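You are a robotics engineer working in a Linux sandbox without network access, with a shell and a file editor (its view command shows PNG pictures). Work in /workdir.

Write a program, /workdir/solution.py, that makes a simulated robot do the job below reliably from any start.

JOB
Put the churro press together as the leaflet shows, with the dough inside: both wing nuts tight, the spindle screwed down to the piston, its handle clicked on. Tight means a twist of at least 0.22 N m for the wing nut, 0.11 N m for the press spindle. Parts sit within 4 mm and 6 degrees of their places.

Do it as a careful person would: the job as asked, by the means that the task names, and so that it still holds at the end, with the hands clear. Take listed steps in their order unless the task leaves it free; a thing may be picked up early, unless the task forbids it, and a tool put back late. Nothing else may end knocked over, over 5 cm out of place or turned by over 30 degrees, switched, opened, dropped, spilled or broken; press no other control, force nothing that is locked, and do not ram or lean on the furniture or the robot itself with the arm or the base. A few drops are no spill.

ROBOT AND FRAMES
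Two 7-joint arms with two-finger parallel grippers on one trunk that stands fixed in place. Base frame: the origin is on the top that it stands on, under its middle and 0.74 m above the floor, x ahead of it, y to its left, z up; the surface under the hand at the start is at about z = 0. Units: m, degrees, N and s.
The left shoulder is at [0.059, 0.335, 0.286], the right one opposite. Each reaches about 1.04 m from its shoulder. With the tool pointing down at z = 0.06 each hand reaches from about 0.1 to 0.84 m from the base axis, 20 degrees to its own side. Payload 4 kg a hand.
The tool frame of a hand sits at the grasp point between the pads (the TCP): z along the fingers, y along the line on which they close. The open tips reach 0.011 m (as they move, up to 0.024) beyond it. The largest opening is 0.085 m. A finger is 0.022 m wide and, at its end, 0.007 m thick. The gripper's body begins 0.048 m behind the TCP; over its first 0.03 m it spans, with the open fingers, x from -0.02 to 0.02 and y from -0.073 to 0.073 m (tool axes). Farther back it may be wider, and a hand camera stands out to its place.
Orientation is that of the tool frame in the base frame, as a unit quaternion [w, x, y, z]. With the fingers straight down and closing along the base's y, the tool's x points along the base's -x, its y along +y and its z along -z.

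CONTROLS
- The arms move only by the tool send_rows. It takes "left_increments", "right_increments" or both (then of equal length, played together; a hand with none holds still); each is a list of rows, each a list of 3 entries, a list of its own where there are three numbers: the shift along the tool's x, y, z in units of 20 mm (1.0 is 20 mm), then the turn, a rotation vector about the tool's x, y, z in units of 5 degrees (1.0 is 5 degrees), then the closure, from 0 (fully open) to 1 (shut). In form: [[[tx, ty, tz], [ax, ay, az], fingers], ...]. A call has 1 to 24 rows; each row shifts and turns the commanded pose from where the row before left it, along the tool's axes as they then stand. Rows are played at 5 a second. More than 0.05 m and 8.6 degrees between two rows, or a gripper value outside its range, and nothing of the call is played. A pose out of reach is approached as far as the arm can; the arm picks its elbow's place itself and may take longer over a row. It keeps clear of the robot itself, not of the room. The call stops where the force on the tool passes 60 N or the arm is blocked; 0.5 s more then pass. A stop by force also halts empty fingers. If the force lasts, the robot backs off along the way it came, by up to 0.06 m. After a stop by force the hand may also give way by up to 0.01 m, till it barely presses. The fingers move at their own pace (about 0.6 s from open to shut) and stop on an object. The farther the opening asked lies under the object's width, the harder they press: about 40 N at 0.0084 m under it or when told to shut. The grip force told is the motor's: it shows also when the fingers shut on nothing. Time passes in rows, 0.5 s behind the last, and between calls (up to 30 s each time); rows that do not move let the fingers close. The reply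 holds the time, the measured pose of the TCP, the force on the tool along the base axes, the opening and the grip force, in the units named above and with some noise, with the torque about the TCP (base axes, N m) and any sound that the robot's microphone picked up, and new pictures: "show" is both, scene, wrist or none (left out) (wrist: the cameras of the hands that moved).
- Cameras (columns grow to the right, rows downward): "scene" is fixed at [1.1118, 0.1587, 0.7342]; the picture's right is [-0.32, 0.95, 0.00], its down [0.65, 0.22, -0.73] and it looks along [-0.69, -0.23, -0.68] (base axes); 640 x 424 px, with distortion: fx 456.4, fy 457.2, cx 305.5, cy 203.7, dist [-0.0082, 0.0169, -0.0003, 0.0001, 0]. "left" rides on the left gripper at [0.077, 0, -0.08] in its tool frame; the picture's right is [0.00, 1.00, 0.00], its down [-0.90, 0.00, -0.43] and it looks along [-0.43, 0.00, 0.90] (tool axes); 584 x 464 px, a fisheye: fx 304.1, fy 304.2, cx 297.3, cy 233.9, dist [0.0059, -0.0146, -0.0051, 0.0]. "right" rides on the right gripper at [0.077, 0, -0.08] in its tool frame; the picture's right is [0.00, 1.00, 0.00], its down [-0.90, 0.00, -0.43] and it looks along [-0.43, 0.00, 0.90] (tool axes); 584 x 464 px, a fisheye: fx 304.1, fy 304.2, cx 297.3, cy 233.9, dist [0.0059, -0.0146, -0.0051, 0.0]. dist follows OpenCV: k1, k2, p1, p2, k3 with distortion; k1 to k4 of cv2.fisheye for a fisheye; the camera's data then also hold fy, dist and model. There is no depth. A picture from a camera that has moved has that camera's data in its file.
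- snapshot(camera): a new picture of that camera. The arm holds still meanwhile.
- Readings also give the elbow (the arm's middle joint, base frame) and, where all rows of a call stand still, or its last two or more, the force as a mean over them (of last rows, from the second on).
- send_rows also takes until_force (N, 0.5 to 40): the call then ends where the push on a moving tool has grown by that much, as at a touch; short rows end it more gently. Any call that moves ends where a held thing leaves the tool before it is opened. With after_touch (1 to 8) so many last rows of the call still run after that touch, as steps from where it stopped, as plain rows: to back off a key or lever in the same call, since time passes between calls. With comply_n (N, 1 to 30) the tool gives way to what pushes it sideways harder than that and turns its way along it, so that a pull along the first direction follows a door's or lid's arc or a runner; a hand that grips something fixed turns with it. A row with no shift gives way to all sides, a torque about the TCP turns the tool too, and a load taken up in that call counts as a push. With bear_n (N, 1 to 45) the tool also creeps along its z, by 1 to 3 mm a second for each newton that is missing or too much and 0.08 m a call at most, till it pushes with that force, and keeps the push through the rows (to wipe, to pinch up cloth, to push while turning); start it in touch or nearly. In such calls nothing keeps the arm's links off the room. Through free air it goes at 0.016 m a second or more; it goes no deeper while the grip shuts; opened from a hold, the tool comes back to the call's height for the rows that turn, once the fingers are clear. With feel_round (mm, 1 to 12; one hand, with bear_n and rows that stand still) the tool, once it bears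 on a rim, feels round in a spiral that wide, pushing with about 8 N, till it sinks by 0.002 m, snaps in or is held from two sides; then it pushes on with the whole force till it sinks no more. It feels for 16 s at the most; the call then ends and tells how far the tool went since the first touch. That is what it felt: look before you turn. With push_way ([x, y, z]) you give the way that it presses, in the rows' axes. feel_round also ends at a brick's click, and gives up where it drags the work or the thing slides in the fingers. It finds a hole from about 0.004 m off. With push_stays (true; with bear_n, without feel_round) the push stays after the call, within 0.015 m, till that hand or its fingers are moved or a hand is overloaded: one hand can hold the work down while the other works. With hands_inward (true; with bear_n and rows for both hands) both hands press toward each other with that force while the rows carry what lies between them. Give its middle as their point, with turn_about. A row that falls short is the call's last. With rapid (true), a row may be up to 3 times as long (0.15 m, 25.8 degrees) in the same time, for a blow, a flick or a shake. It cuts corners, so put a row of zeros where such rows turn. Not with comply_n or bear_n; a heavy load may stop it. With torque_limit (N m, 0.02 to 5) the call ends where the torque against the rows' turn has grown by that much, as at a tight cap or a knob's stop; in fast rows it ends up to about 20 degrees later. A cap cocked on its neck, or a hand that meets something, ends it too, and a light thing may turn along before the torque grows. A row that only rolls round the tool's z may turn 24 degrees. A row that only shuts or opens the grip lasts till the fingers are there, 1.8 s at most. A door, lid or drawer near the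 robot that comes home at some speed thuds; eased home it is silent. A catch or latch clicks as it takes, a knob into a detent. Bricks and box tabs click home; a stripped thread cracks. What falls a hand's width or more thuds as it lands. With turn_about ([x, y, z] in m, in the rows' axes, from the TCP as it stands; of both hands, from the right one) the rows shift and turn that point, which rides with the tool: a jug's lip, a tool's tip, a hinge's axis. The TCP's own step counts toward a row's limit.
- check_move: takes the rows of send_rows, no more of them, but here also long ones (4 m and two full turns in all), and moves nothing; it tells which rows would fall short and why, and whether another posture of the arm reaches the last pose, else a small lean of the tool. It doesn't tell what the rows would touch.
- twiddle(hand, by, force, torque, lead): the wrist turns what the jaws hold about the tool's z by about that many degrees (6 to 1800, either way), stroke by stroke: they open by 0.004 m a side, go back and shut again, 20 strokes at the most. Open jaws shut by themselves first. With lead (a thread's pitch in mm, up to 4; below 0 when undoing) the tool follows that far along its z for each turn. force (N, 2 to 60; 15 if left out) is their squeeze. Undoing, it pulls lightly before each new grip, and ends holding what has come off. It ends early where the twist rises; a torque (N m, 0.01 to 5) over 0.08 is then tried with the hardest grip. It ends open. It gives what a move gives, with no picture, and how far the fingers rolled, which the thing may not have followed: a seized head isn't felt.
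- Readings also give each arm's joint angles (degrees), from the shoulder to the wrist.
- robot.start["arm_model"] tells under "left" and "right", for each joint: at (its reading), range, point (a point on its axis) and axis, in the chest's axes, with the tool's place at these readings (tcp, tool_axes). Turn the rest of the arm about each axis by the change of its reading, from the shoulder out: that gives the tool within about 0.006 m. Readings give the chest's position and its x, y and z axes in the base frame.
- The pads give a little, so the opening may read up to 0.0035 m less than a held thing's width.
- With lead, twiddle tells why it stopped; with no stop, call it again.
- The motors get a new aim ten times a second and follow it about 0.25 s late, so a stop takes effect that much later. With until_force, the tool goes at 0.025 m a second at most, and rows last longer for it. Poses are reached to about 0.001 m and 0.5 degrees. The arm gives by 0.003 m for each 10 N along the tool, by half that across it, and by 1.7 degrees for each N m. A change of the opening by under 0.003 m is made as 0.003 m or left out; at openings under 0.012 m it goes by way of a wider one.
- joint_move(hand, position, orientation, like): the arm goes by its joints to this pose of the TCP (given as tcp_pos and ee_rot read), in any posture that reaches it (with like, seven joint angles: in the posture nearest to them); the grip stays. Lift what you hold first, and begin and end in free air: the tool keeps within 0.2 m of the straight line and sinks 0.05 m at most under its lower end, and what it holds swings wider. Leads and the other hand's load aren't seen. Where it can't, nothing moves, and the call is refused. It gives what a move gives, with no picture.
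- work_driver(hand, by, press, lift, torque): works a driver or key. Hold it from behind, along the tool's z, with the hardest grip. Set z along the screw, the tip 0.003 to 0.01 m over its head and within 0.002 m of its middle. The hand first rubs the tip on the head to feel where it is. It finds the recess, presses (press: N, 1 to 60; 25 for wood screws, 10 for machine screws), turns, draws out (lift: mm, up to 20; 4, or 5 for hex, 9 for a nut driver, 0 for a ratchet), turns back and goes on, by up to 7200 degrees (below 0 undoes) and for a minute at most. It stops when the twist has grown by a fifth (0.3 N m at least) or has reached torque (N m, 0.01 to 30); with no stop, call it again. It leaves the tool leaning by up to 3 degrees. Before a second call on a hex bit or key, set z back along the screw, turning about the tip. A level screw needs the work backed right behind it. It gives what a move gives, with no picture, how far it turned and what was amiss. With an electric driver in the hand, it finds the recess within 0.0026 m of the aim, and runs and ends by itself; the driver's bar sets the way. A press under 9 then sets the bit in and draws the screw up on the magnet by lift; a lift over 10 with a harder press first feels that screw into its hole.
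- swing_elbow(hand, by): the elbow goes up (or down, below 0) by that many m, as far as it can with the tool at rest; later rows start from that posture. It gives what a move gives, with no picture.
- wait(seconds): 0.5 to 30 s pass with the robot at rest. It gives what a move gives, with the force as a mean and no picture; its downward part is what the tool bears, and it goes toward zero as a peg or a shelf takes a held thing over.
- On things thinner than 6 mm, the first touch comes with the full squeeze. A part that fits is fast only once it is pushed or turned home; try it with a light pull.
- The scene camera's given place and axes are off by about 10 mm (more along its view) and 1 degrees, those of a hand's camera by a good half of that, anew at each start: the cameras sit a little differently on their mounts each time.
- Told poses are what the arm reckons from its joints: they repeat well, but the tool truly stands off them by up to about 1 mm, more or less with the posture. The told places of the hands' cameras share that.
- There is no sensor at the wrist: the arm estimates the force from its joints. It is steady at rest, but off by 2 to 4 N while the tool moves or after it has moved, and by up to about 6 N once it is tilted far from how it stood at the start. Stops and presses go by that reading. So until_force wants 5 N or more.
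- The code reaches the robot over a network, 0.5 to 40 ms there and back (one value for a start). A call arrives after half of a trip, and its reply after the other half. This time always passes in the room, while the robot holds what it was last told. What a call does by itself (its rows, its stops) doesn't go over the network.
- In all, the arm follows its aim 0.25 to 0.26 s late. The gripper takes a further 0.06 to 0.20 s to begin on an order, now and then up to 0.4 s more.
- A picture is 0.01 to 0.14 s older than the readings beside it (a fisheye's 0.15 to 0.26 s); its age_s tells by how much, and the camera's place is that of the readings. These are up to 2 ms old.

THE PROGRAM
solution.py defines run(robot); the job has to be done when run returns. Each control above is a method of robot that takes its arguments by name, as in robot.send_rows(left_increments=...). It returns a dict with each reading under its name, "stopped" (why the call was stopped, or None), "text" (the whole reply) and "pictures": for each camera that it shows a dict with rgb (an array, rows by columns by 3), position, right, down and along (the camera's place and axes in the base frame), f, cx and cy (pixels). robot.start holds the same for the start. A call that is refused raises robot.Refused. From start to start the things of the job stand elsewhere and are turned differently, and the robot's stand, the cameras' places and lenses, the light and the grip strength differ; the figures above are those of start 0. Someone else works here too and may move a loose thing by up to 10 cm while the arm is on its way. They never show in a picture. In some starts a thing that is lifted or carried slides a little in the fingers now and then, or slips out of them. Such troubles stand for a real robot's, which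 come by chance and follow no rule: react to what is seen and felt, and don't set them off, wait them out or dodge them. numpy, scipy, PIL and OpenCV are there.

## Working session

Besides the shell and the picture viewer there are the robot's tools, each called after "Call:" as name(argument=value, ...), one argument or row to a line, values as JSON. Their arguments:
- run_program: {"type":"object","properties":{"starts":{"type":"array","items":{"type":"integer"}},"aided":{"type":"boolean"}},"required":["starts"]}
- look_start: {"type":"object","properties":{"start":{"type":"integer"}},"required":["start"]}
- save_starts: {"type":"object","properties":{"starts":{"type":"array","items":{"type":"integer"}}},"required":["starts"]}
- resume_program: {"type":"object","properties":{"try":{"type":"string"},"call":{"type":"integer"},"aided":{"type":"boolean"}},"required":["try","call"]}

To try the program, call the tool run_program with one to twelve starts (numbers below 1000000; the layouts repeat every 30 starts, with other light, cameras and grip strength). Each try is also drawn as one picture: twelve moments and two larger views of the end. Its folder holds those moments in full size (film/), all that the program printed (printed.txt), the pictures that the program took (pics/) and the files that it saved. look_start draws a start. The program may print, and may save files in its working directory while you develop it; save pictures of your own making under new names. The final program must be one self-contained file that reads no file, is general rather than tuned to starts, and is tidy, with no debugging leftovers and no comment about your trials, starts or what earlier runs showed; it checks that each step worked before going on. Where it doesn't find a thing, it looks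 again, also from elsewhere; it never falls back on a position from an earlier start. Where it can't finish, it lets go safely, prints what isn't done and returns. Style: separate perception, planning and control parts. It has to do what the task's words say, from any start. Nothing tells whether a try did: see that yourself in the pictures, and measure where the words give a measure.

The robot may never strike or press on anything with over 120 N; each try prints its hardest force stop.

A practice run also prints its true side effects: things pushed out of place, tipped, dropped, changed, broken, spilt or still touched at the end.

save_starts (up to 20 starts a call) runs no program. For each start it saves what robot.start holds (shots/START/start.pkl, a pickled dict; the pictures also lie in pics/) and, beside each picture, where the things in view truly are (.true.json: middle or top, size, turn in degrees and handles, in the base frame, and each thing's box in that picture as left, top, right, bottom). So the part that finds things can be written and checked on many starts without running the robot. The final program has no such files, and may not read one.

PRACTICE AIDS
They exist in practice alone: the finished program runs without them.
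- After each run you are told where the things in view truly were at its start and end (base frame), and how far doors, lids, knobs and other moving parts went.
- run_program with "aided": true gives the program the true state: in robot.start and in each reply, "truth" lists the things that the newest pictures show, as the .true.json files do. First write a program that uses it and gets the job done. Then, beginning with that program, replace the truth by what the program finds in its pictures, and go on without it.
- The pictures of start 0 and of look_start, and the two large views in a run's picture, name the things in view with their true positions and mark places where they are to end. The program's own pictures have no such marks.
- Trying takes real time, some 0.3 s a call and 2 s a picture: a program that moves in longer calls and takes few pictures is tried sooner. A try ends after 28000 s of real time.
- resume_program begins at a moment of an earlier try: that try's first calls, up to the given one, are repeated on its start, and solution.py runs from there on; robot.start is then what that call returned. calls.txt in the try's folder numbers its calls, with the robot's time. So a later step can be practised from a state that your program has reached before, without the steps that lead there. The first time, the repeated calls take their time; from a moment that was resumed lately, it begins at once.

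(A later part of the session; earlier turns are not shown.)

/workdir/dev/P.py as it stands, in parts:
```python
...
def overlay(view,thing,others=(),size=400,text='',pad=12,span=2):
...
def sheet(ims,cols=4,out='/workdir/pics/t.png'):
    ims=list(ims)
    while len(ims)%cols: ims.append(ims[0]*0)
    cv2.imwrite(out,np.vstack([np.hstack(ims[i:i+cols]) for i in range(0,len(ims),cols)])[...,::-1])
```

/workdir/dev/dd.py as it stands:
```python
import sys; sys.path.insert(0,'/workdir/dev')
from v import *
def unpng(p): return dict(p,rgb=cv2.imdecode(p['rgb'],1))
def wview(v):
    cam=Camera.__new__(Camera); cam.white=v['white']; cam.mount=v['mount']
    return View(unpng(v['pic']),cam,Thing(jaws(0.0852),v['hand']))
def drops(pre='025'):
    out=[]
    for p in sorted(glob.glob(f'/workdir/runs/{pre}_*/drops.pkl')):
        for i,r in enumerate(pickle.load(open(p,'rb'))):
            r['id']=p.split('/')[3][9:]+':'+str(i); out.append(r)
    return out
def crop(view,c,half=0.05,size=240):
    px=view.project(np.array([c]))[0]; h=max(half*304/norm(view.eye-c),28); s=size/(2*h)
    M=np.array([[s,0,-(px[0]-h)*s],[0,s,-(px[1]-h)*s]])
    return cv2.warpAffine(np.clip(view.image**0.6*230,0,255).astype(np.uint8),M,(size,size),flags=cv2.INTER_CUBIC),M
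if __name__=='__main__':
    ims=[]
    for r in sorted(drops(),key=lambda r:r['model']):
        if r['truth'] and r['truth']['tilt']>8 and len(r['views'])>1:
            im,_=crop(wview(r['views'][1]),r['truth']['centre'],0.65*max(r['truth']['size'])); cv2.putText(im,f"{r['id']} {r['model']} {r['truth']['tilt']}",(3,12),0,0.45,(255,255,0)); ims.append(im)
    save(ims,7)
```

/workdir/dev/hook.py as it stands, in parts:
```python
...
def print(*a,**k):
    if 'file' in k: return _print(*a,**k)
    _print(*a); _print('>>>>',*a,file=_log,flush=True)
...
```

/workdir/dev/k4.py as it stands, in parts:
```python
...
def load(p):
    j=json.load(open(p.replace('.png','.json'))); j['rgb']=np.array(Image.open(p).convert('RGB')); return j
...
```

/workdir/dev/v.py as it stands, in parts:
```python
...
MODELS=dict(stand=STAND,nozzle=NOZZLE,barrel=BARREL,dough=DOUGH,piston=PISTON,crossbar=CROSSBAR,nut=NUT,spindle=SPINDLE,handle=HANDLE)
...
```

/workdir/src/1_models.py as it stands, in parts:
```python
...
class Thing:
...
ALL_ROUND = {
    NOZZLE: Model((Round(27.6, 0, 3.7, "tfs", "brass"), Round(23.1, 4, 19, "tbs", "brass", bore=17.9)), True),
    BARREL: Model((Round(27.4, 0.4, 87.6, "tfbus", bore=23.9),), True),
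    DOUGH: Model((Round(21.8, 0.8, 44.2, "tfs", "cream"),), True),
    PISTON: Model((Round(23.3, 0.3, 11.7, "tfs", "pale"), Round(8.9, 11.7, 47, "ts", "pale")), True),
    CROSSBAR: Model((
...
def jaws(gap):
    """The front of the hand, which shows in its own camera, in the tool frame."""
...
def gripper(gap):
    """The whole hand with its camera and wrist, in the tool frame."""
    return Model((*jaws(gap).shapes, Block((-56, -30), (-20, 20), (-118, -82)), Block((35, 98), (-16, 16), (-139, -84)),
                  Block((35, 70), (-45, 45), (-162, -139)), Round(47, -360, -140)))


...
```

Call:
run_program(
  starts=[1020,1022,1025,1031,1034,1035,1038,1041,1043,1046],
  aided=true,
)

```text
start 1020: the program ran to its end; ended at 1938 s after 820 calls; force stops 0; side effects: cp die was dropped, not set down; cp spindle was dropped, not set down; picture: runs/039_start1020/film.png
truly, at the start (base frame, m): churro press stand middle [0.552, -0.056, 0.103], turned 131.0 degrees; star nozzle middle [0.375, -0.191, 0.014], turned 45.0 degrees; press barrel middle [0.187, -0.166, 0.048], turned 45.0 degrees; churro dough plug middle [0.293, -0.272, 0.027], turned 45.0 degrees; press piston middle [0.269, -0.085, 0.028], turned 45.0 degrees; press crossbar middle [0.629, 0.155, 0.011], turned 45.0 degrees; wing nut middle [0.665, 0.071, 0.014], turned 45.0 degrees; wing nut middle [0.735, 0.141, 0.014], turned 45.0 degrees; press spindle middle [0.633, 0.286, 0.04], turned 45.0 degrees; press handle middle [0.559, 0.205, 0.014], turned 45.0 degrees; leaflet middle [0.238, 0.209, 0.133], turned 46.0 degrees; churro press tray middle [0.279, -0.18, 0.006], turned 45.0 degrees; churro press tray middle [0.64, 0.18, 0.013], turned 45.0 degrees
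truly, at the end (base frame, m): churro press stand middle [0.552, -0.056, 0.103], turned 130.0 degrees; press barrel middle [0.552, -0.056, 0.111], turned -34.0 degrees; press piston middle [0.553, -0.056, 0.152], turned -177.0 degrees; press crossbar middle [0.552, -0.057, 0.185], turned 131.0 degrees; wing nut middle [0.587, -0.098, 0.209], turned -80.0 degrees; wing nut middle [0.516, -0.015, 0.209], turned -80.0 degrees; press spindle middle [0.454, -0.169, 0.018], turned 144.0 degrees; press handle middle [0.558, 0.205, 0.014], turned 45.0 degrees
truly, parts that move: salad spinner basket turns from 0 (shut) to 360 (open) degrees: -0 at the start, -0 to -0 on the way, -0 at the end; salad spinner lid turns from 0 (shut) to 105 (open) degrees: -0 at the start, -0 to -0 on the way, -0 at the end
nozzle: it slipped out of the fingers
nozzle: done
barrel: done
dough: it is not where it was
dough: done
piston: it slipped out of the fingers
piston: done
crossbar: it slipped out of the fingers
crossbar: done
first wing nut: it slipped out of the fingers
first wing nut: done
second wing nut: done
spindle: it slipped out of the fingers
spindle: neither hand gets at it
spindle: the fingers met something on their way in
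spindle: the fingers met something on their way in
spindle: it is not seen in its place
spindle: neither hand gets at it
spindle: the left hand fell short by 7 mm and 1 degrees
Giving up: the spindle could not be fitted. Not done: spindle, handle

start 1022: the program ran to its end; ended at 989 s after 507 calls; force stops 0; side effects: none; picture: runs/039_start1022/film.png
truly, at the start (base frame, m): churro press stand middle [0.472, -0.028, 0.103], turned 45.0 degrees; star nozzle middle [0.375, -0.191, 0.014], turned 45.0 degrees; press barrel middle [0.187, -0.166, 0.048], turned 45.0 degrees; churro dough plug middle [0.293, -0.272, 0.027], turned 45.0 degrees; press piston middle [0.269, -0.085, 0.028], turned 45.0 degrees; press crossbar middle [0.613, 0.155, 0.011], turned 44.0 degrees; wing nut middle [0.646, 0.07, 0.014], turned 44.0 degrees; wing nut middle [0.718, 0.139, 0.014], turned 44.0 degrees; press spindle middle [0.619, 0.286, 0.04], turned 44.0 degrees; press handle middle [0.543, 0.206, 0.014], turned 44.0 degrees; leaflet middle [0.223, 0.207, 0.133], turned 40.0 degrees; churro press tray middle [0.624, 0.18, 0.013], turned 44.0 degrees; churro press tray middle [0.279, -0.18, 0.006], turned 45.0 degrees
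truly, at the end (base frame, m): churro press stand middle [0.472, -0.028, 0.103], turned 46.0 degrees; press barrel middle [0.473, -0.028, 0.111], turned 74.0 degrees; press piston middle [0.473, -0.027, 0.152], turned -26.0 degrees; press crossbar middle [0.471, -0.029, 0.185], turned -134.0 degrees; wing nut middle [0.511, 0.011, 0.209], turned -68.0 degrees; wing nut middle [0.434, -0.067, 0.209], turned -60.0 degrees; press spindle middle [0.471, -0.029, 0.222], turned 62.0 degrees; press handle middle [0.471, -0.029, 0.257], turned 45.0 degrees
nozzle: done
barrel: done
dough: it is not where it was
dough: done
piston: it slipped out of the fingers
piston: done
crossbar: it slipped out of the fingers
crossbar: done
first wing nut: it slipped out of the fingers
first wing nut: done
second wing nut: done
spindle: it slipped out of the fingers
spindle: it slipped out of the fingers
spindle: done
handle: done

start 1025: the program ran to its end; ended at 1025 s after 467 calls; force stops 0; side effects: none; picture: runs/039_start1025/film.png
truly, at the start (base frame, m): churro press stand middle [0.46, 0.0, 0.103], turned 45.0 degrees; star nozzle middle [0.375, -0.191, 0.014], turned 45.0 degrees; press barrel middle [0.187, -0.166, 0.048], turned 45.0 degrees; churro dough plug middle [0.293, -0.272, 0.027], turned 45.0 degrees; press piston middle [0.269, -0.085, 0.028], turned 45.0 degrees; press crossbar middle [0.63, 0.17, 0.011], turned 39.0 degrees; wing nut middle [0.655, 0.081, 0.014], turned 39.0 degrees; wing nut middle [0.734, 0.144, 0.014], turned 39.0 degrees; press spindle middle [0.648, 0.299, 0.04], turned 39.0 degrees; press handle middle [0.565, 0.227, 0.014], turned 39.0 degrees; leaflet middle [0.254, 0.25, 0.133], turned 51.0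 degrees; churro press tray middle [0.279, -0.18, 0.006], turned 45.0 degrees; churro press tray middle [0.643, 0.193, 0.013], turned 39.0 degrees
truly, at the end (base frame, m): churro press stand middle [0.46, 0.0, 0.103], turned 45.0 degrees; press barrel middle [0.46, -0.001, 0.111], turned 75.0 degrees; press piston middle [0.461, -0.001, 0.152], turned 8.0 degrees; press crossbar middle [0.46, -0.001, 0.185], turned 45.0 degrees; wing nut middle [0.499, 0.039, 0.209], turned 179.0 degrees; wing nut middle [0.421, -0.039, 0.209], turned 46.0 degrees; press spindle middle [0.497, 0.143, 0.012], turned 44.0 degrees; press handle middle [0.562, 0.228, 0.014], turned 40.0 degrees; leaflet middle [0.254, 0.25, 0.133], turned 51.0 degrees
nozzle: done
barrel: done
dough: done
piston: it slipped out of the fingers
piston: done
crossbar: done
first wing nut: it slipped out of the fingers
first wing nut: done
second wing nut: done
spindle: it slipped out of the fingers
spindle: the fingers closed to 19.1 mm
spindle: neither hand gets at it
spindle: the fingers closed to 18.0 mm
spindle: neither hand gets at it
spindle: neither hand gets at it
spindle: neither hand gets at it
Giving up: the spindle could not be fitted. Not done: spindle, handle

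start 1031: the program ran to its end; ended at 768 s after 404 calls; force stops 0; side effects: none; picture: runs/039_start1031/film.png
truly, at the start (base frame, m): churro press stand middle [0.501, -0.038, 0.103], turned -31.0 degrees; star nozzle middle [0.375, -0.191, 0.014], turned 45.0 degrees; press barrel middle [0.187, -0.166, 0.048], turned 45.0 degrees; churro dough plug middle [0.293, -0.272, 0.027], turned 45.0 degrees; press piston middle [0.269, -0.085, 0.028], turned 45.0 degrees; press crossbar middle [0.629, 0.155, 0.011], turned 45.0 degrees; wing nut middle [0.665, 0.071, 0.014], turned 45.0 degrees; wing nut middle [0.735, 0.141, 0.014], turned 45.0 degrees; press spindle middle [0.633, 0.286, 0.04], turned 45.0 degrees; press handle middle [0.559, 0.205, 0.014], turned 45.0 degrees; churro press tray middle [0.64, 0.18, 0.013], turned 45.0 degrees; leaflet middle [0.227, 0.208, 0.133], turned 46.0 degrees; churro press tray middle [0.279, -0.18, 0.006], turned 45.0 degrees
truly, at the end (base frame, m): churro press stand middle [0.501, -0.038, 0.103], turned -31.0 degrees; press barrel middle [0.502, -0.038, 0.111], turned 75.0 degrees; press piston middle [0.502, -0.039, 0.152], turned 30.0 degrees; press crossbar middle [0.501, -0.037, 0.185], turned -31.0 degrees; wing nut middle [0.548, -0.066, 0.209], turned 74.0 degrees; wing nut middle [0.453, -0.01, 0.209], turned -2.0 degrees; press spindle middle [0.501, -0.037, 0.222], turned 67.0 degrees; press handle middle [0.501, -0.038, 0.257], turned -31.0 degrees
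nozzle: done
barrel: done
dough: done
piston: it slipped out of the fingers
piston: done
crossbar: done
first wing nut: it slipped out of the fingers
first wing nut: done
second wing nut: done
spindle: it slipped out of the fingers
spindle: done
handle: done

start 1034: the program ran to its end; ended at 1557 s after 702 calls; force stops 0; side effects: none; picture: runs/039_start1034/film.png
truly, at the start (base frame, m): churro press stand middle [0.477, -0.03, 0.103], turned 42.0 degrees; star nozzle middle [0.375, -0.191, 0.014], turned 45.0 degrees; press barrel middle [0.187, -0.166, 0.048], turned 45.0 degrees; churro dough plug middle [0.293, -0.272, 0.027], turned 45.0 degrees; press piston middle [0.269, -0.085, 0.028], turned 45.0 degrees; press crossbar middle [0.631, 0.138, 0.011], turned 42.0 degrees; wing nut middle [0.663, 0.051, 0.014], turned 42.0 degrees; wing nut middle [0.736, 0.119, 0.014], turned 42.0 degrees; press spindle middle [0.64, 0.268, 0.04], turned 42.0 degrees; press handle middle [0.563, 0.19, 0.014], turned 42.0 degrees; leaflet middle [0.231, 0.208, 0.133], turned 43.0 degrees; churro press tray middle [0.279, -0.18, 0.006], turned 45.0 degrees; churro press tray middle [0.643, 0.162, 0.013], turned 42.0 degrees
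truly, at the end (base frame, m): churro press stand middle [0.477, -0.03, 0.103], turned 42.0 degrees; press barrel middle [0.477, -0.031, 0.111], turned 70.0 degrees; press piston middle [0.477, -0.031, 0.152], turned -32.0 degrees; press crossbar middle [0.478, -0.03, 0.185], turned 42.0 degrees; wing nut middle [0.517, 0.007, 0.209], turned 102.0 degrees; wing nut middle [0.436, -0.067, 0.209], turned 15.0 degrees; press spindle middle [0.478, -0.03, 0.222], turned -127.0 degrees; press handle middle [0.478, -0.029, 0.257], turned 42.0 degrees
nozzle: done
barrel: done
dough: done
piston: it slipped out of the fingers
piston: done
crossbar: done
first wing nut: it slipped out of the fingers
first wing nut: the fingers closed to 0.0 mm
first wing nut: neither hand gets at it
first wing nut: the fingers closed to 0.0 mm
first wing nut: the fingers closed to 16.0 mm
first wing nut: done
second wing nut: done
spindle: it slipped out of the fingers
spindle: it is not seen in its place
spindle: neither hand gets at it
spindle: neither hand gets at it
spindle: neither hand gets at it
spindle: neither hand gets at it
spindle: done
handle: done

start 1035: the program ran to its end; ended at 645 s after 362 calls; force stops 0; side effects: none; picture: runs/039_start1035/film.png
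truly, at the start (base frame, m): churro press stand middle [0.555, 0.019, 0.103], turned 90.0 degrees; star nozzle middle [0.6, -0.17, 0.014], turned 90.0 degrees; press barrel middle [0.45, -0.285, 0.048], turned 90.0 degrees; churro dough plug middle [0.6, -0.285, 0.027], turned 90.0 degrees; press piston middle [0.45, -0.17, 0.028], turned 90.0 degrees; press crossbar middle [0.547, 0.246, 0.011], turned 92.0 degrees; wing nut middle [0.633, 0.214, 0.014], turned 92.0 degrees; wing nut middle [0.63, 0.314, 0.014], turned 92.0 degrees; press spindle middle [0.454, 0.338, 0.04], turned 92.0 degrees; press handle middle [0.462, 0.229, 0.014], turned 92.0 degrees; churro press tray middle [0.536, 0.271, 0.013], turned 92.0 degrees; churro press tray middle [0.525, -0.23, 0.006], turned 90.0 degrees; leaflet middle [0.217, -0.038, 0.133], turned 92.0 degrees
truly, at the end (base frame, m): churro press stand middle [0.555, 0.019, 0.103], turned 90.0 degrees; press barrel middle [0.555, 0.019, 0.111], turned 104.0 degrees; press piston middle [0.555, 0.02, 0.152], turned -177.0 degrees; press crossbar middle [0.556, 0.018, 0.185], turned 90.0 degrees; wing nut middle [0.556, 0.074, 0.209], turned -46.0 degrees; wing nut middle [0.555, -0.036, 0.209], turned 0.0 degrees; press spindle middle [0.556, 0.018, 0.222], turned 64.0 degrees; press handle middle [0.556, 0.018, 0.257], turned -90.0 degrees; salad spinner lid middle [0.355, 0.805, 0.255], turned to -0.0 degrees (shut 0.0, open 105.0); salad spinner crank middle [0.35, 0.859, 0.306], turned to -0.0 degrees (shut 0.0, open 360.0); small glass middle [0.12, 0.75, 0.17], turned 90.0 degrees; salad spinner basket middle [0.35, 0.805, 0.169], turned to -0.0 degrees (shut 0.0, open 360.0); salad spinner middle [0.341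, 0.805, 0.187], turned 90.0 degrees; measuring jug middle [0.134, 0.836, 0.195], turned 110.0 degrees
truly, parts that move: salad spinner lid turns from 0 (shut) to 105 (open) degrees: -0 at the start, -0 to -0 on the way, -0 at the end; salad spinner crank turns from 0 (shut) to 360 (open) degrees: -0 at the start, -0 to -0 on the way, -0 at the end; salad spinner basket turns from 0 (shut) to 360 (open) degrees: -0 at the start, -0 to -0 on the way, -0 at the end
nozzle: done
barrel: done
dough: done
piston: it slipped out of the fingers
piston: done
crossbar: done
first wing nut: it slipped out of the fingers
first wing nut: done
second wing nut: done
spindle: it slipped out of the fingers
spindle: done
handle: done

start 1038: the program ran to its end; ended at 1551 s after 736 calls; force stops 0; side effects: none; picture: runs/039_start1038/film.png
truly, at the start (base frame, m): churro press stand middle [0.452, 0.077, 0.103], turned 132.0 degrees; star nozzle middle [0.615, -0.05, 0.014], turned 135.0 degrees; press barrel middle [0.59, -0.237, 0.048], turned 135.0 degrees; churro dough plug middle [0.696, -0.131, 0.027], turned 135.0 degrees; press piston middle [0.509, -0.156, 0.028], turned 135.0 degrees; press crossbar middle [0.273, 0.22, 0.011], turned 133.0 degrees; wing nut middle [0.359, 0.252, 0.014], turned 133.0 degrees; wing nut middle [0.291, 0.325, 0.014], turned 133.0 degrees; press spindle middle [0.143, 0.228, 0.04], turned 133.0 degrees; press handle middle [0.221, 0.151, 0.014], turned 133.0 degrees; leaflet middle [0.285, -0.257, 0.133], turned 138.0 degrees; churro press tray middle [0.249, 0.231, 0.013], turned 133.0 degrees; churro press tray middle [0.605, -0.145, 0.006], turned 135.0 degrees
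truly, at the end (base frame, m): churro press stand middle [0.452, 0.077, 0.103], turned 132.0 degrees; press barrel middle [0.452, 0.078, 0.111], turned 161.0 degrees; press piston middle [0.452, 0.079, 0.152], turned 109.0 degrees; press crossbar middle [0.452, 0.077, 0.185], turned 132.0 degrees; wing nut middle [0.489, 0.036, 0.209], turned -120.0 degrees; wing nut middle [0.416, 0.118, 0.209], turned -109.0 degrees; press spindle middle [0.143, 0.228, 0.04], turned 123.0 degrees; press handle middle [0.221, 0.151, 0.014], turned 133.0 degrees; burger press plunger middle [-0.021, 0.643, 0.302], slid to -0.0 (shut 0.0, open 0.085); leaflet middle [0.274, -0.27, 0.133], turned 138.0 degrees
truly, parts that move: burger press plunger slides from 0 (shut) to 85 (open) mm: -0 at the start, -0 to -0 on the way, -0 at the end
nozzle: done
barrel: done
dough: done
piston: it slipped out of the fingers
piston: done
crossbar: done
first wing nut: it slipped out of the fingers
first wing nut: done
second wing nut: done
spindle: it slipped out of the fingers
spindle: neither hand gets at it
spindle: the fingers met something on their way in
spindle: neither hand gets at it
spindle: it is not where it was
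spindle: the right hand fell short
spindle: neither hand gets at it
Giving up: the spindle could not be fitted. Not done: spindle, handle

start 1041: the program ran to its end; ended at 2537 s after 770 calls; force stops 0; side effects: none; picture: runs/039_start1041/film.png
truly, at the start (base frame, m): churro press stand middle [0.473, -0.057, 0.103], turned -46.0 degrees; star nozzle middle [0.375, -0.191, 0.014], turned 45.0 degrees; press barrel middle [0.187, -0.166, 0.048], turned 45.0 degrees; churro dough plug middle [0.293, -0.272, 0.027], turned 45.0 degrees; press piston middle [0.269, -0.085, 0.028], turned 45.0 degrees; press crossbar middle [0.618, 0.148, 0.011], turned 34.0 degrees; wing nut middle [0.637, 0.058, 0.014], turned 34.0 degrees; wing nut middle [0.719, 0.115, 0.014], turned 34.0 degrees; press spindle middle [0.645, 0.276, 0.04], turned 34.0 degrees; press handle middle [0.557, 0.21, 0.014], turned 34.0 degrees; leaflet middle [0.239, 0.218, 0.133], turned 46.0 degrees; churro press tray middle [0.633, 0.17, 0.013], turned 34.0 degrees; churro press tray middle [0.279, -0.18, 0.006], turned 45.0 degrees
truly, at the end (base frame, m): churro press stand middle [0.473, -0.057, 0.103], turned -46.0 degrees; star nozzle middle [0.474, -0.057, 0.073], turned 104.0 degrees; press barrel middle [0.474, -0.057, 0.111], turned 13.0 degrees; press piston middle [0.474, -0.058, 0.152], turned -77.0 degrees; press crossbar middle [0.473, -0.057, 0.185], turned -46.0 degrees; wing nut middle [0.511, -0.097, 0.209], turned -53.0 degrees; wing nut middle [0.438, -0.035, 0.023], turned -173.0 degrees; press spindle middle [0.645, 0.276, 0.04], turned 34.0 degrees; press handle middle [0.557, 0.21, 0.014], turned 34.0 degrees
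nozzle: done
barrel: done
dough: done
piston: it slipped out of the fingers
piston: done
crossbar: done
first wing nut: it slipped out of the fingers
first wing nut: done
second wing nut: it slipped out of the fingers
second wing nut: it is nowhere to be seen
second wing nut: it is not on a tray
second wing nut: it is nowhere to be seen
second wing nut: it is not on a tray
second wing nut: it is nowhere to be seen
second wing nut: it is not on a tray
Giving up: the second wing nut could not be fitted. Not done: second wing nut, spindle, handle

start 1043: the program ran to its end; ended at 682 s after 365 calls; force stops 0; side effects: none; picture: runs/039_start1043/film.png
truly, at the start (base frame, m): churro press stand middle [0.48, -0.036, 0.103], turned 41.0 degrees; star nozzle middle [0.375, -0.191, 0.014], turned 45.0 degrees; press barrel middle [0.187, -0.166, 0.048], turned 45.0 degrees; churro dough plug middle [0.293, -0.272, 0.027], turned 45.0 degrees; press piston middle [0.269, -0.085, 0.028], turned 45.0 degrees; press crossbar middle [0.647, 0.127, 0.011], turned 43.0 degrees; wing nut middle [0.679, 0.041, 0.014], turned 43.0 degrees; wing nut middle [0.753, 0.109, 0.014], turned 43.0 degrees; press spindle middle [0.655, 0.258, 0.04], turned 43.0 degrees; press handle middle [0.578, 0.179, 0.014], turned 43.0 degrees; leaflet middle [0.2, 0.188, 0.133], turned 46.0 degrees; churro press tray middle [0.279, -0.18, 0.006], turned 45.0 degrees; churro press tray middle [0.658, 0.152, 0.013], turned 43.0 degrees
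truly, at the end (base frame, m): churro press stand middle [0.48, -0.036, 0.103], turned 41.0 degrees; press barrel middle [0.48, -0.036, 0.111], turned 70.0 degrees; press piston middle [0.481, -0.037, 0.152], turned 164.0 degrees; press crossbar middle [0.479, -0.035, 0.185], turned 41.0 degrees; wing nut middle [0.521, 0.001, 0.209], turned 146.0 degrees; wing nut middle [0.438, -0.072, 0.209], turned -4.0 degrees; press spindle middle [0.479, -0.035, 0.222], turned 6.0 degrees; press handle middle [0.479, -0.035, 0.257], turned 41.0 degrees
nozzle: done
barrel: done
dough: done
piston: it slipped out of the fingers
piston: done
crossbar: done
first wing nut: it slipped out of the fingers
first wing nut: done
second wing nut: done
spindle: it slipped out of the fingers
spindle: done
handle: done

start 1046: the program ran to its end; ended at 1154 s after 557 calls; force stops 0; side effects: none; picture: runs/039_start1046/film.png
truly, at the start (base frame, m): churro press stand middle [0.441, -0.034, 0.103], turned 47.0 degrees; star nozzle middle [0.339, -0.226, 0.014], turned 45.0 degrees; press barrel middle [0.152, -0.202, 0.048], turned 45.0 degrees; churro dough plug middle [0.258, -0.308, 0.027], turned 45.0 degrees; press piston middle [0.233, -0.12, 0.028], turned 45.0 degrees; press crossbar middle [0.594, 0.12, 0.011], turned 45.0 degrees; wing nut middle [0.629, 0.035, 0.014], turned 45.0 degrees; wing nut middle [0.7, 0.106, 0.014], turned 45.0 degrees; press spindle middle [0.598, 0.251, 0.04], turned 45.0 degrees; press handle middle [0.523, 0.17, 0.014], turned 45.0 degrees; leaflet middle [0.224, 0.19, 0.133], turned 45.0 degrees; churro press tray middle [0.605, 0.145, 0.013], turned 45.0 degrees; churro press tray middle [0.244, -0.216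, 0.006], turned 45.0 degrees
truly, at the end (base frame, m): churro press stand middle [0.441, -0.034, 0.103], turned 47.0 degrees; press barrel middle [0.441, -0.034, 0.111], turned -6.0 degrees; press piston middle [0.441, -0.034, 0.152], turned -42.0 degrees; press crossbar middle [0.442, -0.035, 0.185], turned 47.0 degrees; wing nut middle [0.479, 0.006, 0.21], turned 166.0 degrees; wing nut middle [0.404, -0.075, 0.209], turned -89.0 degrees; press spindle middle [0.442, -0.035, 0.222], turned 134.0 degrees; press handle middle [0.442, -0.034, 0.257], turned 47.0 degrees
nozzle: done
barrel: done
dough: done
piston: it slipped out of the fingers
piston: done
crossbar: it slipped out of the fingers
crossbar: done
first wing nut: it slipped out of the fingers
first wing nut: done
second wing nut: done
spindle: it slipped out of the fingers
spindle: it slipped out of the fingers
spindle: done
handle: done
```

```bash
cd /workdir; for s in 1020 1025 1034 1038; do echo == $s; n=$(grep -n "second wing nut: done" runs/039_start$s/log.txt | cut -d: -f1); tail -n +$n runs/039_start$s/log.txt | grep "DROP\|SEARCH\|PLAN\|>>>>\|PINCHED\|left the tool" | cut -c1-170 | sed 's/^ *//' | head -30; done
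```

```text
== 1020
>>>> second wing nut: done
PLAN left cost 1.0 of 112 best 1.0 tilt 8 yaw 120 at [630. 292.  73.] way 195
PLAN left cost 1.0 of 112 best 1.0 tilt 8 yaw 120 at [631. 290.  73.] way 195
DROP at [631. 291. 274.]
>>>> spindle: it slipped out of the fingers
SEARCH 3 views 4 tiles at [626. 251.   4.] -> spindle q0.71 at [627. 325.  15.] tilt 81 TRUE tilt 78 err [-0.9  0.6 -2.4] 13s
>>>> spindle: neither hand gets at it
SEARCH 3 views 4 tiles at [660. 337.   4.] -> spindle q0.75 at [627. 324.  16.] tilt 80 TRUE tilt 78 err [-1.2  0.4 -0.8] 11s
PLAN left cost 19.4 of 40 best 19.4 tilt 10 yaw -159 at [655. 335.  33.] w11.7 over 90 set False
>>>> spindle: the fingers met something on their way in
SEARCH 3 views 4 tiles at [660. 337.   4.] -> spindle q0.75 at [627. 324.  16.] tilt 79 TRUE tilt 78 err [-1.4  0.2 -0.7] 12s
PLAN left cost 13.9 of 40 best 13.9 tilt 11 yaw -159 at [655. 335.  33.] w11.7 over 90 set False
>>>> spindle: the fingers met something on their way in
SEARCH 3 views 4 tiles at [660. 337.   4.] -> spindle q0.72 at [627. 324.  16.] tilt 80 TRUE tilt 78 err [-1.3  0.5 -0.5] 14s
PLAN left cost 26.6 of 36 best 20.2 tilt 22 yaw -155 at [632. 335.  35.] w11.7 over 91 set False
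PINCHED spindle q0.77 at [449.  -4. 451.] tilt 41 TRUE tilt 42 err [-0.8 -2.9  0.8] moved 4.7 2
PINCHED spindle q0.73 at [449.  -4. 451.] tilt 40 TRUE tilt 42 err [-1.  -2.7  0.8] moved 0.6 0
>>>> spindle: it is not seen in its place
SEARCH 3 views 27 tiles at [552. -55.  96.] -> spindle q0.60 at [518. -30. 100.] tilt 26 TRUE tilt 98 err [ 64.3 138.9  81.6] 77s
SEARCH 3 views 4 tiles at [669.   6.   4.] -> None 25s
SEARCH 3 views 4 tiles at [330. -36.   4.] -> None 19s
SEARCH 3 views 4 tiles at [450. 201.   4.] -> None 13s
SEARCH 3 views 4 tiles at [626. 251.   4.] -> None 24s
SEARCH 3 views 4 tiles at [633. 288.   4.] -> None 12s
>>>> spindle: neither hand gets at it
SEARCH 3 views 4 tiles at [503. -26.   4.] -> None 10s
SEARCH 3 views 27 tiles at [552. -55.  96.] -> None 50s
SEARCH 3 views 4 tiles at [669.   6.   4.] -> None 14s
SEARCH 3 views 4 tiles at [330. -36.   4.] -> None 13s
SEARCH 3 views 4 tiles at [626. 251.   4.] -> None 18s
== 1025
>>>> second wing nut: done
PLAN left cost 0.0 of 110 best 0.0 tilt 0 yaw -135 at [646. 299.  72.] way 90
PLAN left cost 0.0 of 111 best 0.0 tilt 0 yaw -135 at [646. 298.  73.] way 90
DROP at [488.  48. 310.]
>>>> spindle: it slipped out of the fingers
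SEARCH 3 views 27 tiles at [458.  -1.  95.] -> None 89s
SEARCH 3 views 4 tiles at [501. 132.   4.] -> spindle q0.73 at [500. 145.  13.] tilt 84 TRUE tilt 78 err [ 6.3  5.6 -0.4] 18s
PLAN left cost 13.7 of 40 best 13.6 tilt 7 yaw 129 at [513. 130.  29.] w11.7 over 90 set False
>>>> spindle: the fingers closed to 19.1 mm
SEARCH 3 views 4 tiles at [522. 117.   4.] -> spindle q0.74 at [495. 143.  10.] tilt 80 TRUE tilt 79 err [-1.4  0.8 -2.4] 29s
>>>> spindle: neither hand gets at it
SEARCH 3 views 4 tiles at [522. 121.   4.] -> spindle q0.74 at [495. 143.  12.] tilt 82 TRUE tilt 79 err [-0.6  1.   0.2] 23s
PLAN right cost 21.4 of 40 best 21.3 tilt 7 yaw 140 at [516. 130.  27.] w11.7 over 75 set False
>>>> spindle: the fingers closed to 18.0 mm
SEARCH 3 views 4 tiles at [524. 122.   4.] -> spindle q0.75 at [496. 143.  13.] tilt 83 TRUE tilt 79 err [-1.2  0.1  0.7] 15s
>>>> spindle: neither hand gets at it
SEARCH 3 views 4 tiles at [524. 122.   4.] -> spindle q0.76 at [495. 142.  11.] tilt 84 TRUE tilt 79 err [-1.6 -0.9 -1.2] 13s
>>>> spindle: neither hand gets at it
SEARCH 3 views 4 tiles at [524. 120.   4.] -> spindle q0.75 at [495. 143.  10.] tilt 81 TRUE tilt 79 err [-2.3 -0.4 -2.3] 27s
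>>>> spindle: neither hand gets at it
>>>> Giving up: the spindle could not be fitted. Not done: spindle, handle
== 1034
>>>> second wing nut: done
PLAN left cost 0.0 of 114 best 0.0 tilt 0 yaw -165 at [640. 269.  72.] way 90
PLAN left cost 0.0 of 112 best 0.0 tilt 0 yaw -165 at [639. 277.  73.] way 90
DROP at [638. 276. 310.]
>>>> spindle: it slipped out of the fingers
SEARCH 3 views 4 tiles at [602. 210.   4.] -> spindle q0.67 at [646. 204.  17.] tilt 80 TRUE tilt 78 err [ 0.9 -0.4 -0.3] 12s
SEARCH 3 views 4 tiles at [639. 189.   4.] -> spindle q0.71 at [645. 203.  17.] tilt 79 TRUE tilt 78 err [ 0.  -0.6  0. ] 26s
PLAN left cost 17.4 of 40 best 17.2 tilt 12 yaw -86 at [645. 218.  33.] w11.7 over 90 set False
PINCHED spindle q0.74 at [447.  -1. 452.] tilt 54 TRUE tilt 60 err [-3.5 -0.7  3.2] moved 4.1 7
PINCHED spindle q0.68 at [449.  -1. 449.] tilt 59 TRUE tilt 60 err [-1.5 -2.4 -0. ] moved 2.5 7
>>>> spindle: it is not seen in its place
SEARCH 3 views 27 tiles at [476. -29.  96.] -> None 61s
SEARCH 3 views 4 tiles at [ 486. -207.    4.] -> spindle q0.71 at [ 492. -205.   12.] tilt 78 TRUE tilt 79 err [ 0.1 -1.1 -0.3] 13s
>>>> spindle: neither hand gets at it
SEARCH 3 views 4 tiles at [ 500. -171.    4.] -> spindle q0.68 at [ 493. -205.   11.] tilt 80 TRUE tilt 79 err [ 0.5 -0.9 -0.7] 26s
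>>>> spindle: neither hand gets at it
SEARCH 3 views 4 tiles at [ 501. -171.    4.] -> spindle q0.67 at [ 492. -205.   11.] tilt 79 TRUE tilt 79 err [ 0.4 -0.8 -0.8] 21s
SEARCH 3 views 4 tiles at [ 483. -207.    4.] -> spindle q0.69 at [ 492. -205.   11.] tilt 78 TRUE tilt 79 err [-0.1 -1.4 -0.5] 13s
>>>> spindle: neither hand gets at it
SEARCH 3 views 4 tiles at [ 500. -171.    4.] -> spindle q0.65 at [ 493. -205.   12.] tilt 80 TRUE tilt 79 err [ 0.6 -0.9 -0.5] 13s
SEARCH 3 views 4 tiles at [ 486. -207.    4.] -> spindle q0.73 at [ 492. -205.   11.] tilt 79 TRUE tilt 79 err [ 0.1 -1.1 -0.8] 17s
>>>> spindle: neither hand gets at it
SEARCH 3 views 4 tiles at [ 500. -171.    4.] -> spindle q0.70 at [ 492. -205.   12.] tilt 80 TRUE tilt 79 err [ 0.4 -1.  -0.3] 12s
PLAN right cost 25.7 of 16 best 25.7 tilt 4 yaw -108 at [ 497. -181.   29.] w11.7 over 75 set False
PINCHED spindle q0.79 at [449.   2. 451.] tilt 68 TRUE tilt 67 err [-1.7  3.3  1.8] moved 3.3 2
PINCHED spindle q0.77 at [449.   2. 451.] tilt 67 TRUE tilt 67 err [-1.6  3.4  1.5] moved 0.6 1
>>>> spindle: done
PLAN left cost 3.0 of 15 best 3.0 tilt 0 yaw -137 at [560. 198.  30.] way 180
PLAN left cost 3.0 of 15 best 3.0 tilt 0 yaw -137 at [560. 198.  30.] way 180
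>>>> handle: done
== 1038
>>>> second wing nut: done
PLAN right cost 1.8 of 33 best 1.8 tilt 8 yaw 165 at [145. 226.  74.] way 210
PLAN right cost 1.9 of 33 best 1.9 tilt 8 yaw 165 at [146. 227.  74.] way 210
DROP at [146. 227. 177.]
>>>> spindle: it slipped out of the fingers
SEARCH 2 views 4 tiles at [143. 227.   4.] -> spindle q0.59 at [133. 225.  45.] tilt 38 TRUE tilt 0 err [-10.4  -2.6   4.6] 7s
SEARCH 3 views 4 tiles at [348. 489.   4.] -> spindle q0.57 at [282. 544.  34.] tilt 69 TRUE tilt 0 err [139.  316.5  -6.1] 20s
SEARCH 3 views 4 tiles at [405. 468.   4.] -> None 15s
SEARCH 3 views 4 tiles at [354. 558.   4.] -> None 12s
SEARCH 3 views 4 tiles at [ 417. -171.    4.] -> spindle q0.61 at [ 345. -224.   26.] tilt 118 TRUE tilt 0 err [ 201.6 -452.   -14.2] 16s
SEARCH 3 views 27 tiles at [450.  76.  96.] -> None 50s
>>>> spindle: neither hand gets at it
SEARCH 3 views 4 tiles at [ 323. -248.    4.] -> spindle q0.71 at [ 351. -220.   32.] tilt 164 TRUE tilt 0 err [ 208.1 -447.7   -8.4] 12s
PLAN left cost 15.8 of 40 best 15.3 tilt 0 yaw -130 at [ 348. -223.   63.] w11.7 over 165 set False
>>>> spindle: the fingers met something on their way in
SEARCH 3 views 4 tiles at [ 343. -225.    4.] -> spindle q0.59 at [ 341. -230.   32.] tilt 157 TRUE tilt 0 err [ 198.4 -457.7   -7.9] 12s
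SEARCH 3 views 4 tiles at [ 144. -159.    4.] -> spindle q0.56 at [ 195. -133.   21.] tilt 87 TRUE tilt 0 err [  52.2 -361.3  -18.6] 28s
SEARCH 1 views 4 tiles at [ 156. -483.    4.] -> spindle q0.65 at [ 101. -458.    7.] tilt 82 TRUE tilt 0 err [ -41.8 -685.9  -32.6] 3s
SEARCH 0 views 4 tiles at [ -12. -321.    4.] -> None 0s
>>>> spindle: neither hand gets at it
SEARCH 3 views 4 tiles at [ 125. -485.    4.] -> None 13s
SEARCH 0 views 4 tiles at [ -12. -321.    4.] -> None 0s
SEARCH 3 views 4 tiles at [-105. -540.    4.] -> None 26s
SEARCH 3 views 4 tiles at [ 323. -248.    4.] -> spindle q0.61 at [ 341. -229.   42.] tilt 158 TRUE tilt 0 err [ 198.3 -456.7    2.2] 15s
SEARCH 3 views 4 tiles at [ 141. -156.    4.] -> None 23s
SEARCH 3 views 4 tiles at [ -15. -625.    4.] -> None 17s
PLAN right cost 13.3 of 40 best 13.3 tilt 9 yaw -138 at [ 340. -230.   67.] w11.7 over 150 set False
>>>> spindle: it is not where it was
SEARCH 3 views 4 tiles at [ 330. -236.    4.] -> spindle q0.64 at [ 334. -234.   30.] tilt 18 TRUE tilt 0 err [ 190.7 -461.8   -9.8] 23s
SEARCH 3 views 4 tiles at [ 162. -174.    4.] -> None 12s
```

```bash
cd /workdir/dev; export OMP_NUM_THREADS=1 OPENBLAS_NUM_THREADS=1; python - <<'EOF'
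import pickle
for s in (1020,1025,1034,1038,1041):
    K=pickle.load(open(f'../runs/039_start{s}/kept.pkl','rb'))
    print(s,[(i,r['kind'][0],r['model'][:3],r['n']) for i,r in enumerate(K) if r['model']=='spindle' or s==1041][:12])
EOF
for s in 1020 1034; do n=$(grep -n "PINCHED spindle" ../runs/039_start$s/log.txt | sed -n 2p | cut -d: -f1); tail -n +$n ../runs/039_start$s/log.txt | grep -v "check_move\|snapshot\|see_stand" | head -32 | cut -c1-190 | sed 's/J7.* F\[/F[/'; echo; done
```

```text
1020 [(14, 's', 'spi', 478), (15, 's', 'spi', 495), (16, 's', 'spi', 519), (17, 's', 'spi', 543), (18, 'p', 'spi', 559), (19, 'p', 'spi', 561), (20, 's', 'spi', 620), (21, 's', 'spi', 630), (22, 's', 'spi', 640), (23, 's', 'spi', 650), (24, 's', 'spi', 660), (25, 's', 'spi', 670)]
1025 [(6, 's', 'spi', 346), (7, 's', 'spi', 356), (8, 's', 'spi', 383), (9, 's', 'spi', 401), (10, 's', 'spi', 429), (11, 's', 'spi', 446), (12, 's', 'spi', 463)]
1034 [(9, 's', 'spi', 441), (10, 's', 'spi', 451), (11, 'p', 'spi', 467), (12, 'p', 'spi', 469), (13, 's', 'spi', 528), (14, 's', 'spi', 538), (15, 's', 'spi', 555), (16, 's', 'spi', 572), (17, 's', 'spi', 582), (18, 's', 'spi', 599), (19, 's', 'spi', 609), (20, 's', 'spi', 626)]
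1038 [(8, 's', 'spi', 371), (9, 's', 'spi', 384), (10, 's', 'spi', 394), (11, 's', 'spi', 404), (12, 's', 'spi', 414), (13, 's', 'spi', 424), (14, 's', 'spi', 441), (15, 's', 'spi', 466), (16, 's', 'spi', 476), (17, 's', 'spi', 483), (18, 's', 'spi', 488), (19, 's', 'spi', 509)]
1041 [(0, 's', 'pis', 124), (1, 's', 'nut', 240), (2, 's', 'nut', 250), (3, 's', 'nut', 260), (4, 's', 'nut', 270), (5, 's', 'nut', 280), (6, 's', 'nut', 290), (7, 's', 'nut', 298), (8, 's', 'nut', 307), (9, 's', 'nut', 317), (10, 's', 'nut', 327), (11, 's', 'nut', 338)]
      PINCHED spindle q0.73 at [449.  -4. 451.] tilt 40 TRUE tilt 42 err [-1.  -2.7  0.8] moved 0.6 0
562 t1244 R follow._play.play 3  p[421.3, -50.0, 496.3] y-91 F[-0.9, -0.5, -0.1] T-0.12 g54.1/0.1  
563 t1247 R lower._play.play 10 until_force=8 p[433.9, -25.6, 474.5] y-90 F[0.2, 1.3, -0.2] T-0.01 g54.1/0.0  
564 t1248 R set_fingers._play.play 1  p[434.7, -26.1, 475.4] y-90 F[0.8, 0.4, 0.7] T-0.19 g29.1/41.8  
565 t1249 L set_fingers._play.play 1  p[447.7, 20.5, 454.9] y-90 F[0.2, 1.1, -0.8] T-0.22 g23.0/0.1  
566 t1250 L set_fingers._play.play 1  p[447.6, 20.5, 454.8] y-90 F[0.0, 1.2, -0.7] T-0.2 g23.0/0.1  
567 t1251 L hand_over._play.play 4  p[419.3, 77.8, 503.7] y-90 F[-0.8, -0.6, -0.2] T-0.12 g23.0/0.0  
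568 t1255 L retrieve.hand_over.go_by_joints joint_move  p[269.5, 510.3, 419.7] y-140 F[0.1, 0.2, -0.1] T0.0 g23.0/0.2  
569 t1256 R hand_over._play.play 4  p[404.8, -81.2, 524.5] y-90 F[0.3, 0.5, -1.8] T0.01 g29.1/41.8  
570 t1263 R retrieve.hand_over.go_by_joints joint_move  p[270.6, -510.2, 419.8] y141 F[0.4, -1.0, -1.1] T0.18 g29.1/41.8  
      fit retrieve.see_load spindle q0.53 at[260.1, -501.6, 349.9] h-158.3 tilt15.8 moved[0.2, -0.3, -0.0] err[-0.3, 0.1] z7.9 yaw0.0 ttilt12
      fit retrieve.see_load spindle q0.77 at[254.5, -498.3, 342.3] h-158.2 tilt16.0 moved[3.1, -3.4, -9.2] err[-5.7, 3.6] z0.3 yaw0.0 ttilt12
      fit retrieve.see_load spindle q0.72 at[253.8, -497.8, 342.1] h-158.2 tilt16.4 moved[0.5, -0.6, -0.5] err[-6.2, 4.0] z0.1 yaw0.0 ttilt12
572 t1267 R follow._play.play 20  p[549.8, -56.2, 322.4] y-155 F[0.0, -0.1, -0.5] T0.12 g29.1/41.7  
      fit line_up.see_load spindle q0.72 at[552.0, -55.5, 242.1] h-94.7 tilt0.1 moved[-0.5, 0.3, 0.2] err[-5.0, -3.5] z-5.9 yaw0.0 ttilt4
      fit line_up.see_load spindle q0.84 at[553.5, -54.7, 243.6] h-94.7 tilt0.9 moved[-1.5, 1.7, 1.7] err[-4.0, -2.9] z-4.4 yaw0.0 ttilt4
      fit line_up.see_part crossbar q0.78 at[551.3, -57.5, 177.5] h130.3 tilt0.1 moved[0.1, -0.0, 0.1] err[-0.7, 0.5] z-0.5 yaw-0.7 ttilt0
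574 t1268 R follow._play.play 3  p[549.2, -58.2, 312.7] y-155 F[0.0, 0.1, -1.4] T0.18 g29.1/42.0  
575 t1270 R follow._play.play 3  p[549.0, -58.2, 283.5] y-155 F[-0.3, -0.3, -0.5] T0.08 g29.1/42.4  
      fit line_up.see_load spindle q0.75 at[551.4, -57.4, 203.4] h-94.7 tilt0.1 moved[-0.1, 0.3, 0.2] err[-4.6, -3.5] z-5.6 yaw0.0 ttilt4
      fit line_up.see_load spindle q0.81 at[552.8, -56.5, 204.5] h-94.7 tilt1.1 moved[-1.2, 1.5, 1.3] err[-3.8, -2.9] z-4.5 yaw0.0 ttilt4
      fit line_up.see_part crossbar q0.87 at[551.5, -57.8, 177.6] h130.6 tilt0.1 moved[-0.2, 0.1, 0.0] err[-0.5, 0.2] z-0.4 yaw-0.4 ttilt0
577 t1271 R follow._play.play 3  p[548.9, -58.5, 276.3] y-155 F[0.4, -0.1, -0.1] T0.17 g29.1/42.0  
578 t1273 R lower._play.play 6 until_force=7 p[550.0, -58.3, 265.8] y-155 F[-0.7, 0.6, 1.3] T-0.05 g29.1/42.1 stopped in row 6 (right hand): the force on the tool changed
579 t1274 R set_fingers._play.play 1  p[550.0, -58.3, 265.6] y-155 F[-0.1, 1.1, 0.6] T-0.05 g53.1/0.0  heard: thud
580 t1275 R rise._play.play 3  p[549.5, -58.2, 302.1] y-155 F[0.6, -0.6, -0.4] T0.28 g53.1/0.1  
581 t1276 R withdraw.rise.go_by_joints joint_move  p[549.6, -58.3, 302.1] y-155 F[0.7, -0.6, -0.3] T0.27 g53.1/0.1  
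      fit confirm.see_part spindle q0.20 at[552.2, -57.3, 186.0] h-94.8 tilt0.1 moved[-0.5, 0.6, 0.0] err[98.2, 111.7] z191.0 yaw0.0 ttilt98
583 t1278 R follow._play.play 7  p[551.0, -57.9, 302.5] y-151 F[-0.8, -0.4, 0.2] T0.1 g85.1/0.1  
      fit confirm.see_part spindle q0.34 at[555.7, -54.7, 186.1] h-94.9 tilt0.0 moved[-3.3, 3.5, -0.3] err[101.7, 114.3] z191.1 yaw0.0 ttilt98
586 t1282 R follow._play.play 16  p[551.3, -58.1, 302.7] y-61 F[-0.8, -0.4, 0.5] T0.17 g85.1/0.0  
      fit confirm.see_part spindle q0.27 at[552.8, -59.6, 186.3] h-94.7 tilt0.2 moved[2.4, 1.9, 0.2] err[98.8, 109.5] z191.3 yaw0.0 ttilt98

      PINCHED spindle q0.68 at [449.  -1. 449.] tilt 59 TRUE tilt 60 err [-1.5 -2.4 -0. ] moved 2.5 7
470 t1024 R follow._play.play 3  p[416.1, -49.2, 483.6] y78 F[-0.9, 2.2, 1.0] T0.0 g53.2/0.1  
471 t1027 R lower._play.play 10 until_force=8 p[433.8, -25.0, 465.7] y78 F[-1.2, 0.9, 1.6] T-0.02 g53.2/0.1  
472 t1028 R set_fingers._play.play 1  p[433.8, -25.0, 465.8] y78 F[-0.8, 1.7, 2.1] T-0.06 g29.3/44.8  
473 t1029 L set_fingers._play.play 1  p[446.5, 20.5, 453.4] y-90 F[-2.3, 0.8, 0.6] T0.14 g23.2/0.1  
474 t1030 L set_fingers._play.play 1  p[446.5, 20.5, 453.3] y-90 F[-2.4, 0.7, 0.6] T0.15 g23.2/0.0  
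475 t1031 L hand_over._play.play 4  p[406.2, 77.6, 494.0] y-90 F[-1.0, 0.6, 0.4] T-0.08 g23.2/0.0  
476 t1035 L retrieve.hand_over.go_by_joints joint_move  p[269.8, 510.1, 419.7] y-140 F[-0.4, -0.9, 0.9] T-0.06 g23.2/0.0  
477 t1037 R hand_over._play.play 4  p[394.3, -80.5, 507.1] y78 F[1.1, 1.1, -0.3] T0.21 g28.8/44.7  
478 t1042 R retrieve.hand_over.go_by_joints joint_move  p[270.0, -510.2, 419.5] y140 F[1.0, 0.0, -1.8] T0.03 g28.8/45.0  
      fit retrieve.see_load spindle q0.42 at[268.9, -510.2, 350.7] h50.3 tilt0.1 moved[-0.7, 0.8, -0.0] err[-4.0, 2.8] z6.7 yaw0.0 ttilt8
      fit retrieve.see_load spindle q0.71 at[265.5, -509.8, 343.6] h50.3 tilt1.8 moved[-2.5, 3.5, -7.2] err[-6.5, 3.8] z-0.4 yaw0.0 ttilt8
      fit retrieve.see_load spindle q0.71 at[265.6, -510.3, 343.9] h50.3 tilt2.1 moved[-0.4, -0.3, 0.3] err[-6.4, 3.5] z-0.1 yaw0.0 ttilt8
480 t1046 R follow._play.play 20  p[478.3, -29.0, 317.5] y-138 F[1.0, 0.2, -0.2] T0.04 g28.8/44.7  
      fit line_up.see_load spindle q0.43 at[476.1, -31.0, 241.8] h132.1 tilt0.3 moved[0.4, 0.5, 0.0] err[-4.1, -6.0] z2.8 yaw0.0 ttilt8
      fit line_up.see_load spindle q0.69 at[472.9, -32.7, 235.2] h132.1 tilt0.6 moved[1.3, 4.1, -6.6] err[-7.1, -8.1] z-3.8 yaw0.0 ttilt8
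      fit line_up.see_load spindle q0.68 at[472.8, -32.7, 235.0] h132.1 tilt0.7 moved[0.0, 0.1, -0.1] err[-7.1, -8.1] z-4.0 yaw0.0 ttilt8
      fit line_up.see_part crossbar q0.90 at[477.0, -30.6, 178.1] h-137.1 tilt0.0 moved[0.7, -0.2, 0.1] err[1.0, 0.4] z0.1 yaw0.9 ttilt0
482 t1048 R follow._play.play 3  p[482.9, -25.5, 314.4] y-137 F[-0.1, -0.2, -0.2] T0.03 g28.8/44.8  
483 t1049 R follow._play.play 3  p[482.8, -25.4, 285.8] y-137 F[1.2, -0.7, 0.1] T-0.04 g28.8/44.9  
      fit line_up.see_load spindle q0.65 at[478.0, -30.2, 203.3] h133.3 tilt0.2 moved[-0.5, -0.5, -0.0] err[-6.9, -8.2] z-4.7 yaw0.0 ttilt8
      fit line_up.see_load spindle q0.71 at[479.5, -31.7, 205.5] h133.3 tilt2.0 moved[-2.7, -0.5, 2.1] err[-6.0, -8.6] z-2.5 yaw0.0 ttilt8
      fit line_up.see_part crossbar q0.76 at[477.2, -30.5, 177.7] h-136.9 tilt0.0 moved[-0.6, -0.1, -0.0] err[1.2, 0.5] z-0.3 yaw1.1 ttilt0
485 t1050 R follow._play.play 3  p[481.8, -26.2, 279.0] y-137 F[0.6, 0.0, -0.3] T0.12 g28.8/44.4  
486 t1052 R lower._play.play 6 until_force=7 p[481.6, -26.7, 267.6] y-137 F[-0.9, -1.2, 2.4] T0.05 g28.8/44.6 stopped in row 6 (right hand): the force on the tool changed 
487 t1053 R set_fingers._play.play 1  p[481.6, -26.7, 267.6] y-137 F[-0.5, -0.8, 2.0] T0.05 g53.2/0.0  heard: thud, thud, thud
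488 t1054 R rise._play.play 3  p[481.3, -26.6, 302.7] y-137 F[1.1, 0.0, 1.2] T-0.09 g53.2/0.0  
489 t1055 R withdraw.rise.go_by_joints joint_move  p[481.3, -26.6, 302.7] y-137 F[1.1, -0.2, 1.1] T-0.09 g53.2/0.1  
      fit confirm.see_part spindle q0.40 at[476.9, -31.1, 186.1] h133.3 tilt0.0 moved[-0.3, 0.5, 0.0] err[-15.1, 172.8] z198.1 yaw0.0 ttilt79
491 t1057 R follow._play.play 6  p[476.8, -30.6, 302.5] y-144 F[2.2, 0.7, 0.8] T0.0 g85.3/0.0  
      fit confirm.see_part spindle q0.32 at[477.1, -29.2, 185.9] h133.3 tilt0.1 moved[0.7, -0.5, 0.0] err[-14.8, 174.8] z197.9 yaw0.0 ttilt79
494 t1061 R follow._play.play 16  p[476.7, -30.4, 302.1] y-54 F[-0.7, 1.6, 1.7] T-0.02 g85.3/0.0  
```

```bash
cd /workdir/dev; export OMP_NUM_THREADS=1 OPENBLAS_NUM_THREADS=1; cat > k4.py <<'EOF'
"""overlay found poses: run:idx ..."""
from dd import *
ims=[]
for a in sys.argv[1:]:
    run,i=a.split(':'); r=pickle.load(open(f'/workdir/runs/{run}/kept.pkl','rb'))[int(i)]
    views=[wview(v) for v in r['views']]; model=ALL_ROUND[MODELS[r['model']]]
    others=[Thing(MODELS[n],p) for n,p in r['others']] if r['kind']=='search' else [Thing(gripper(r['giver_gap']),r['tool'])]
    if r['kind']!='search':
        for v,w in zip(views,r['views']): v.hand=Thing(jaws(w['gap']),w['hand'])
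    ims+=[overlay(v,Thing(model,r['pose']),others,400) for v in views]
sheet(ims,3)
EOF
python k4.py 039_start1020:19 039_start1034:12 039_start1025:7
```

```text
(no output)
```

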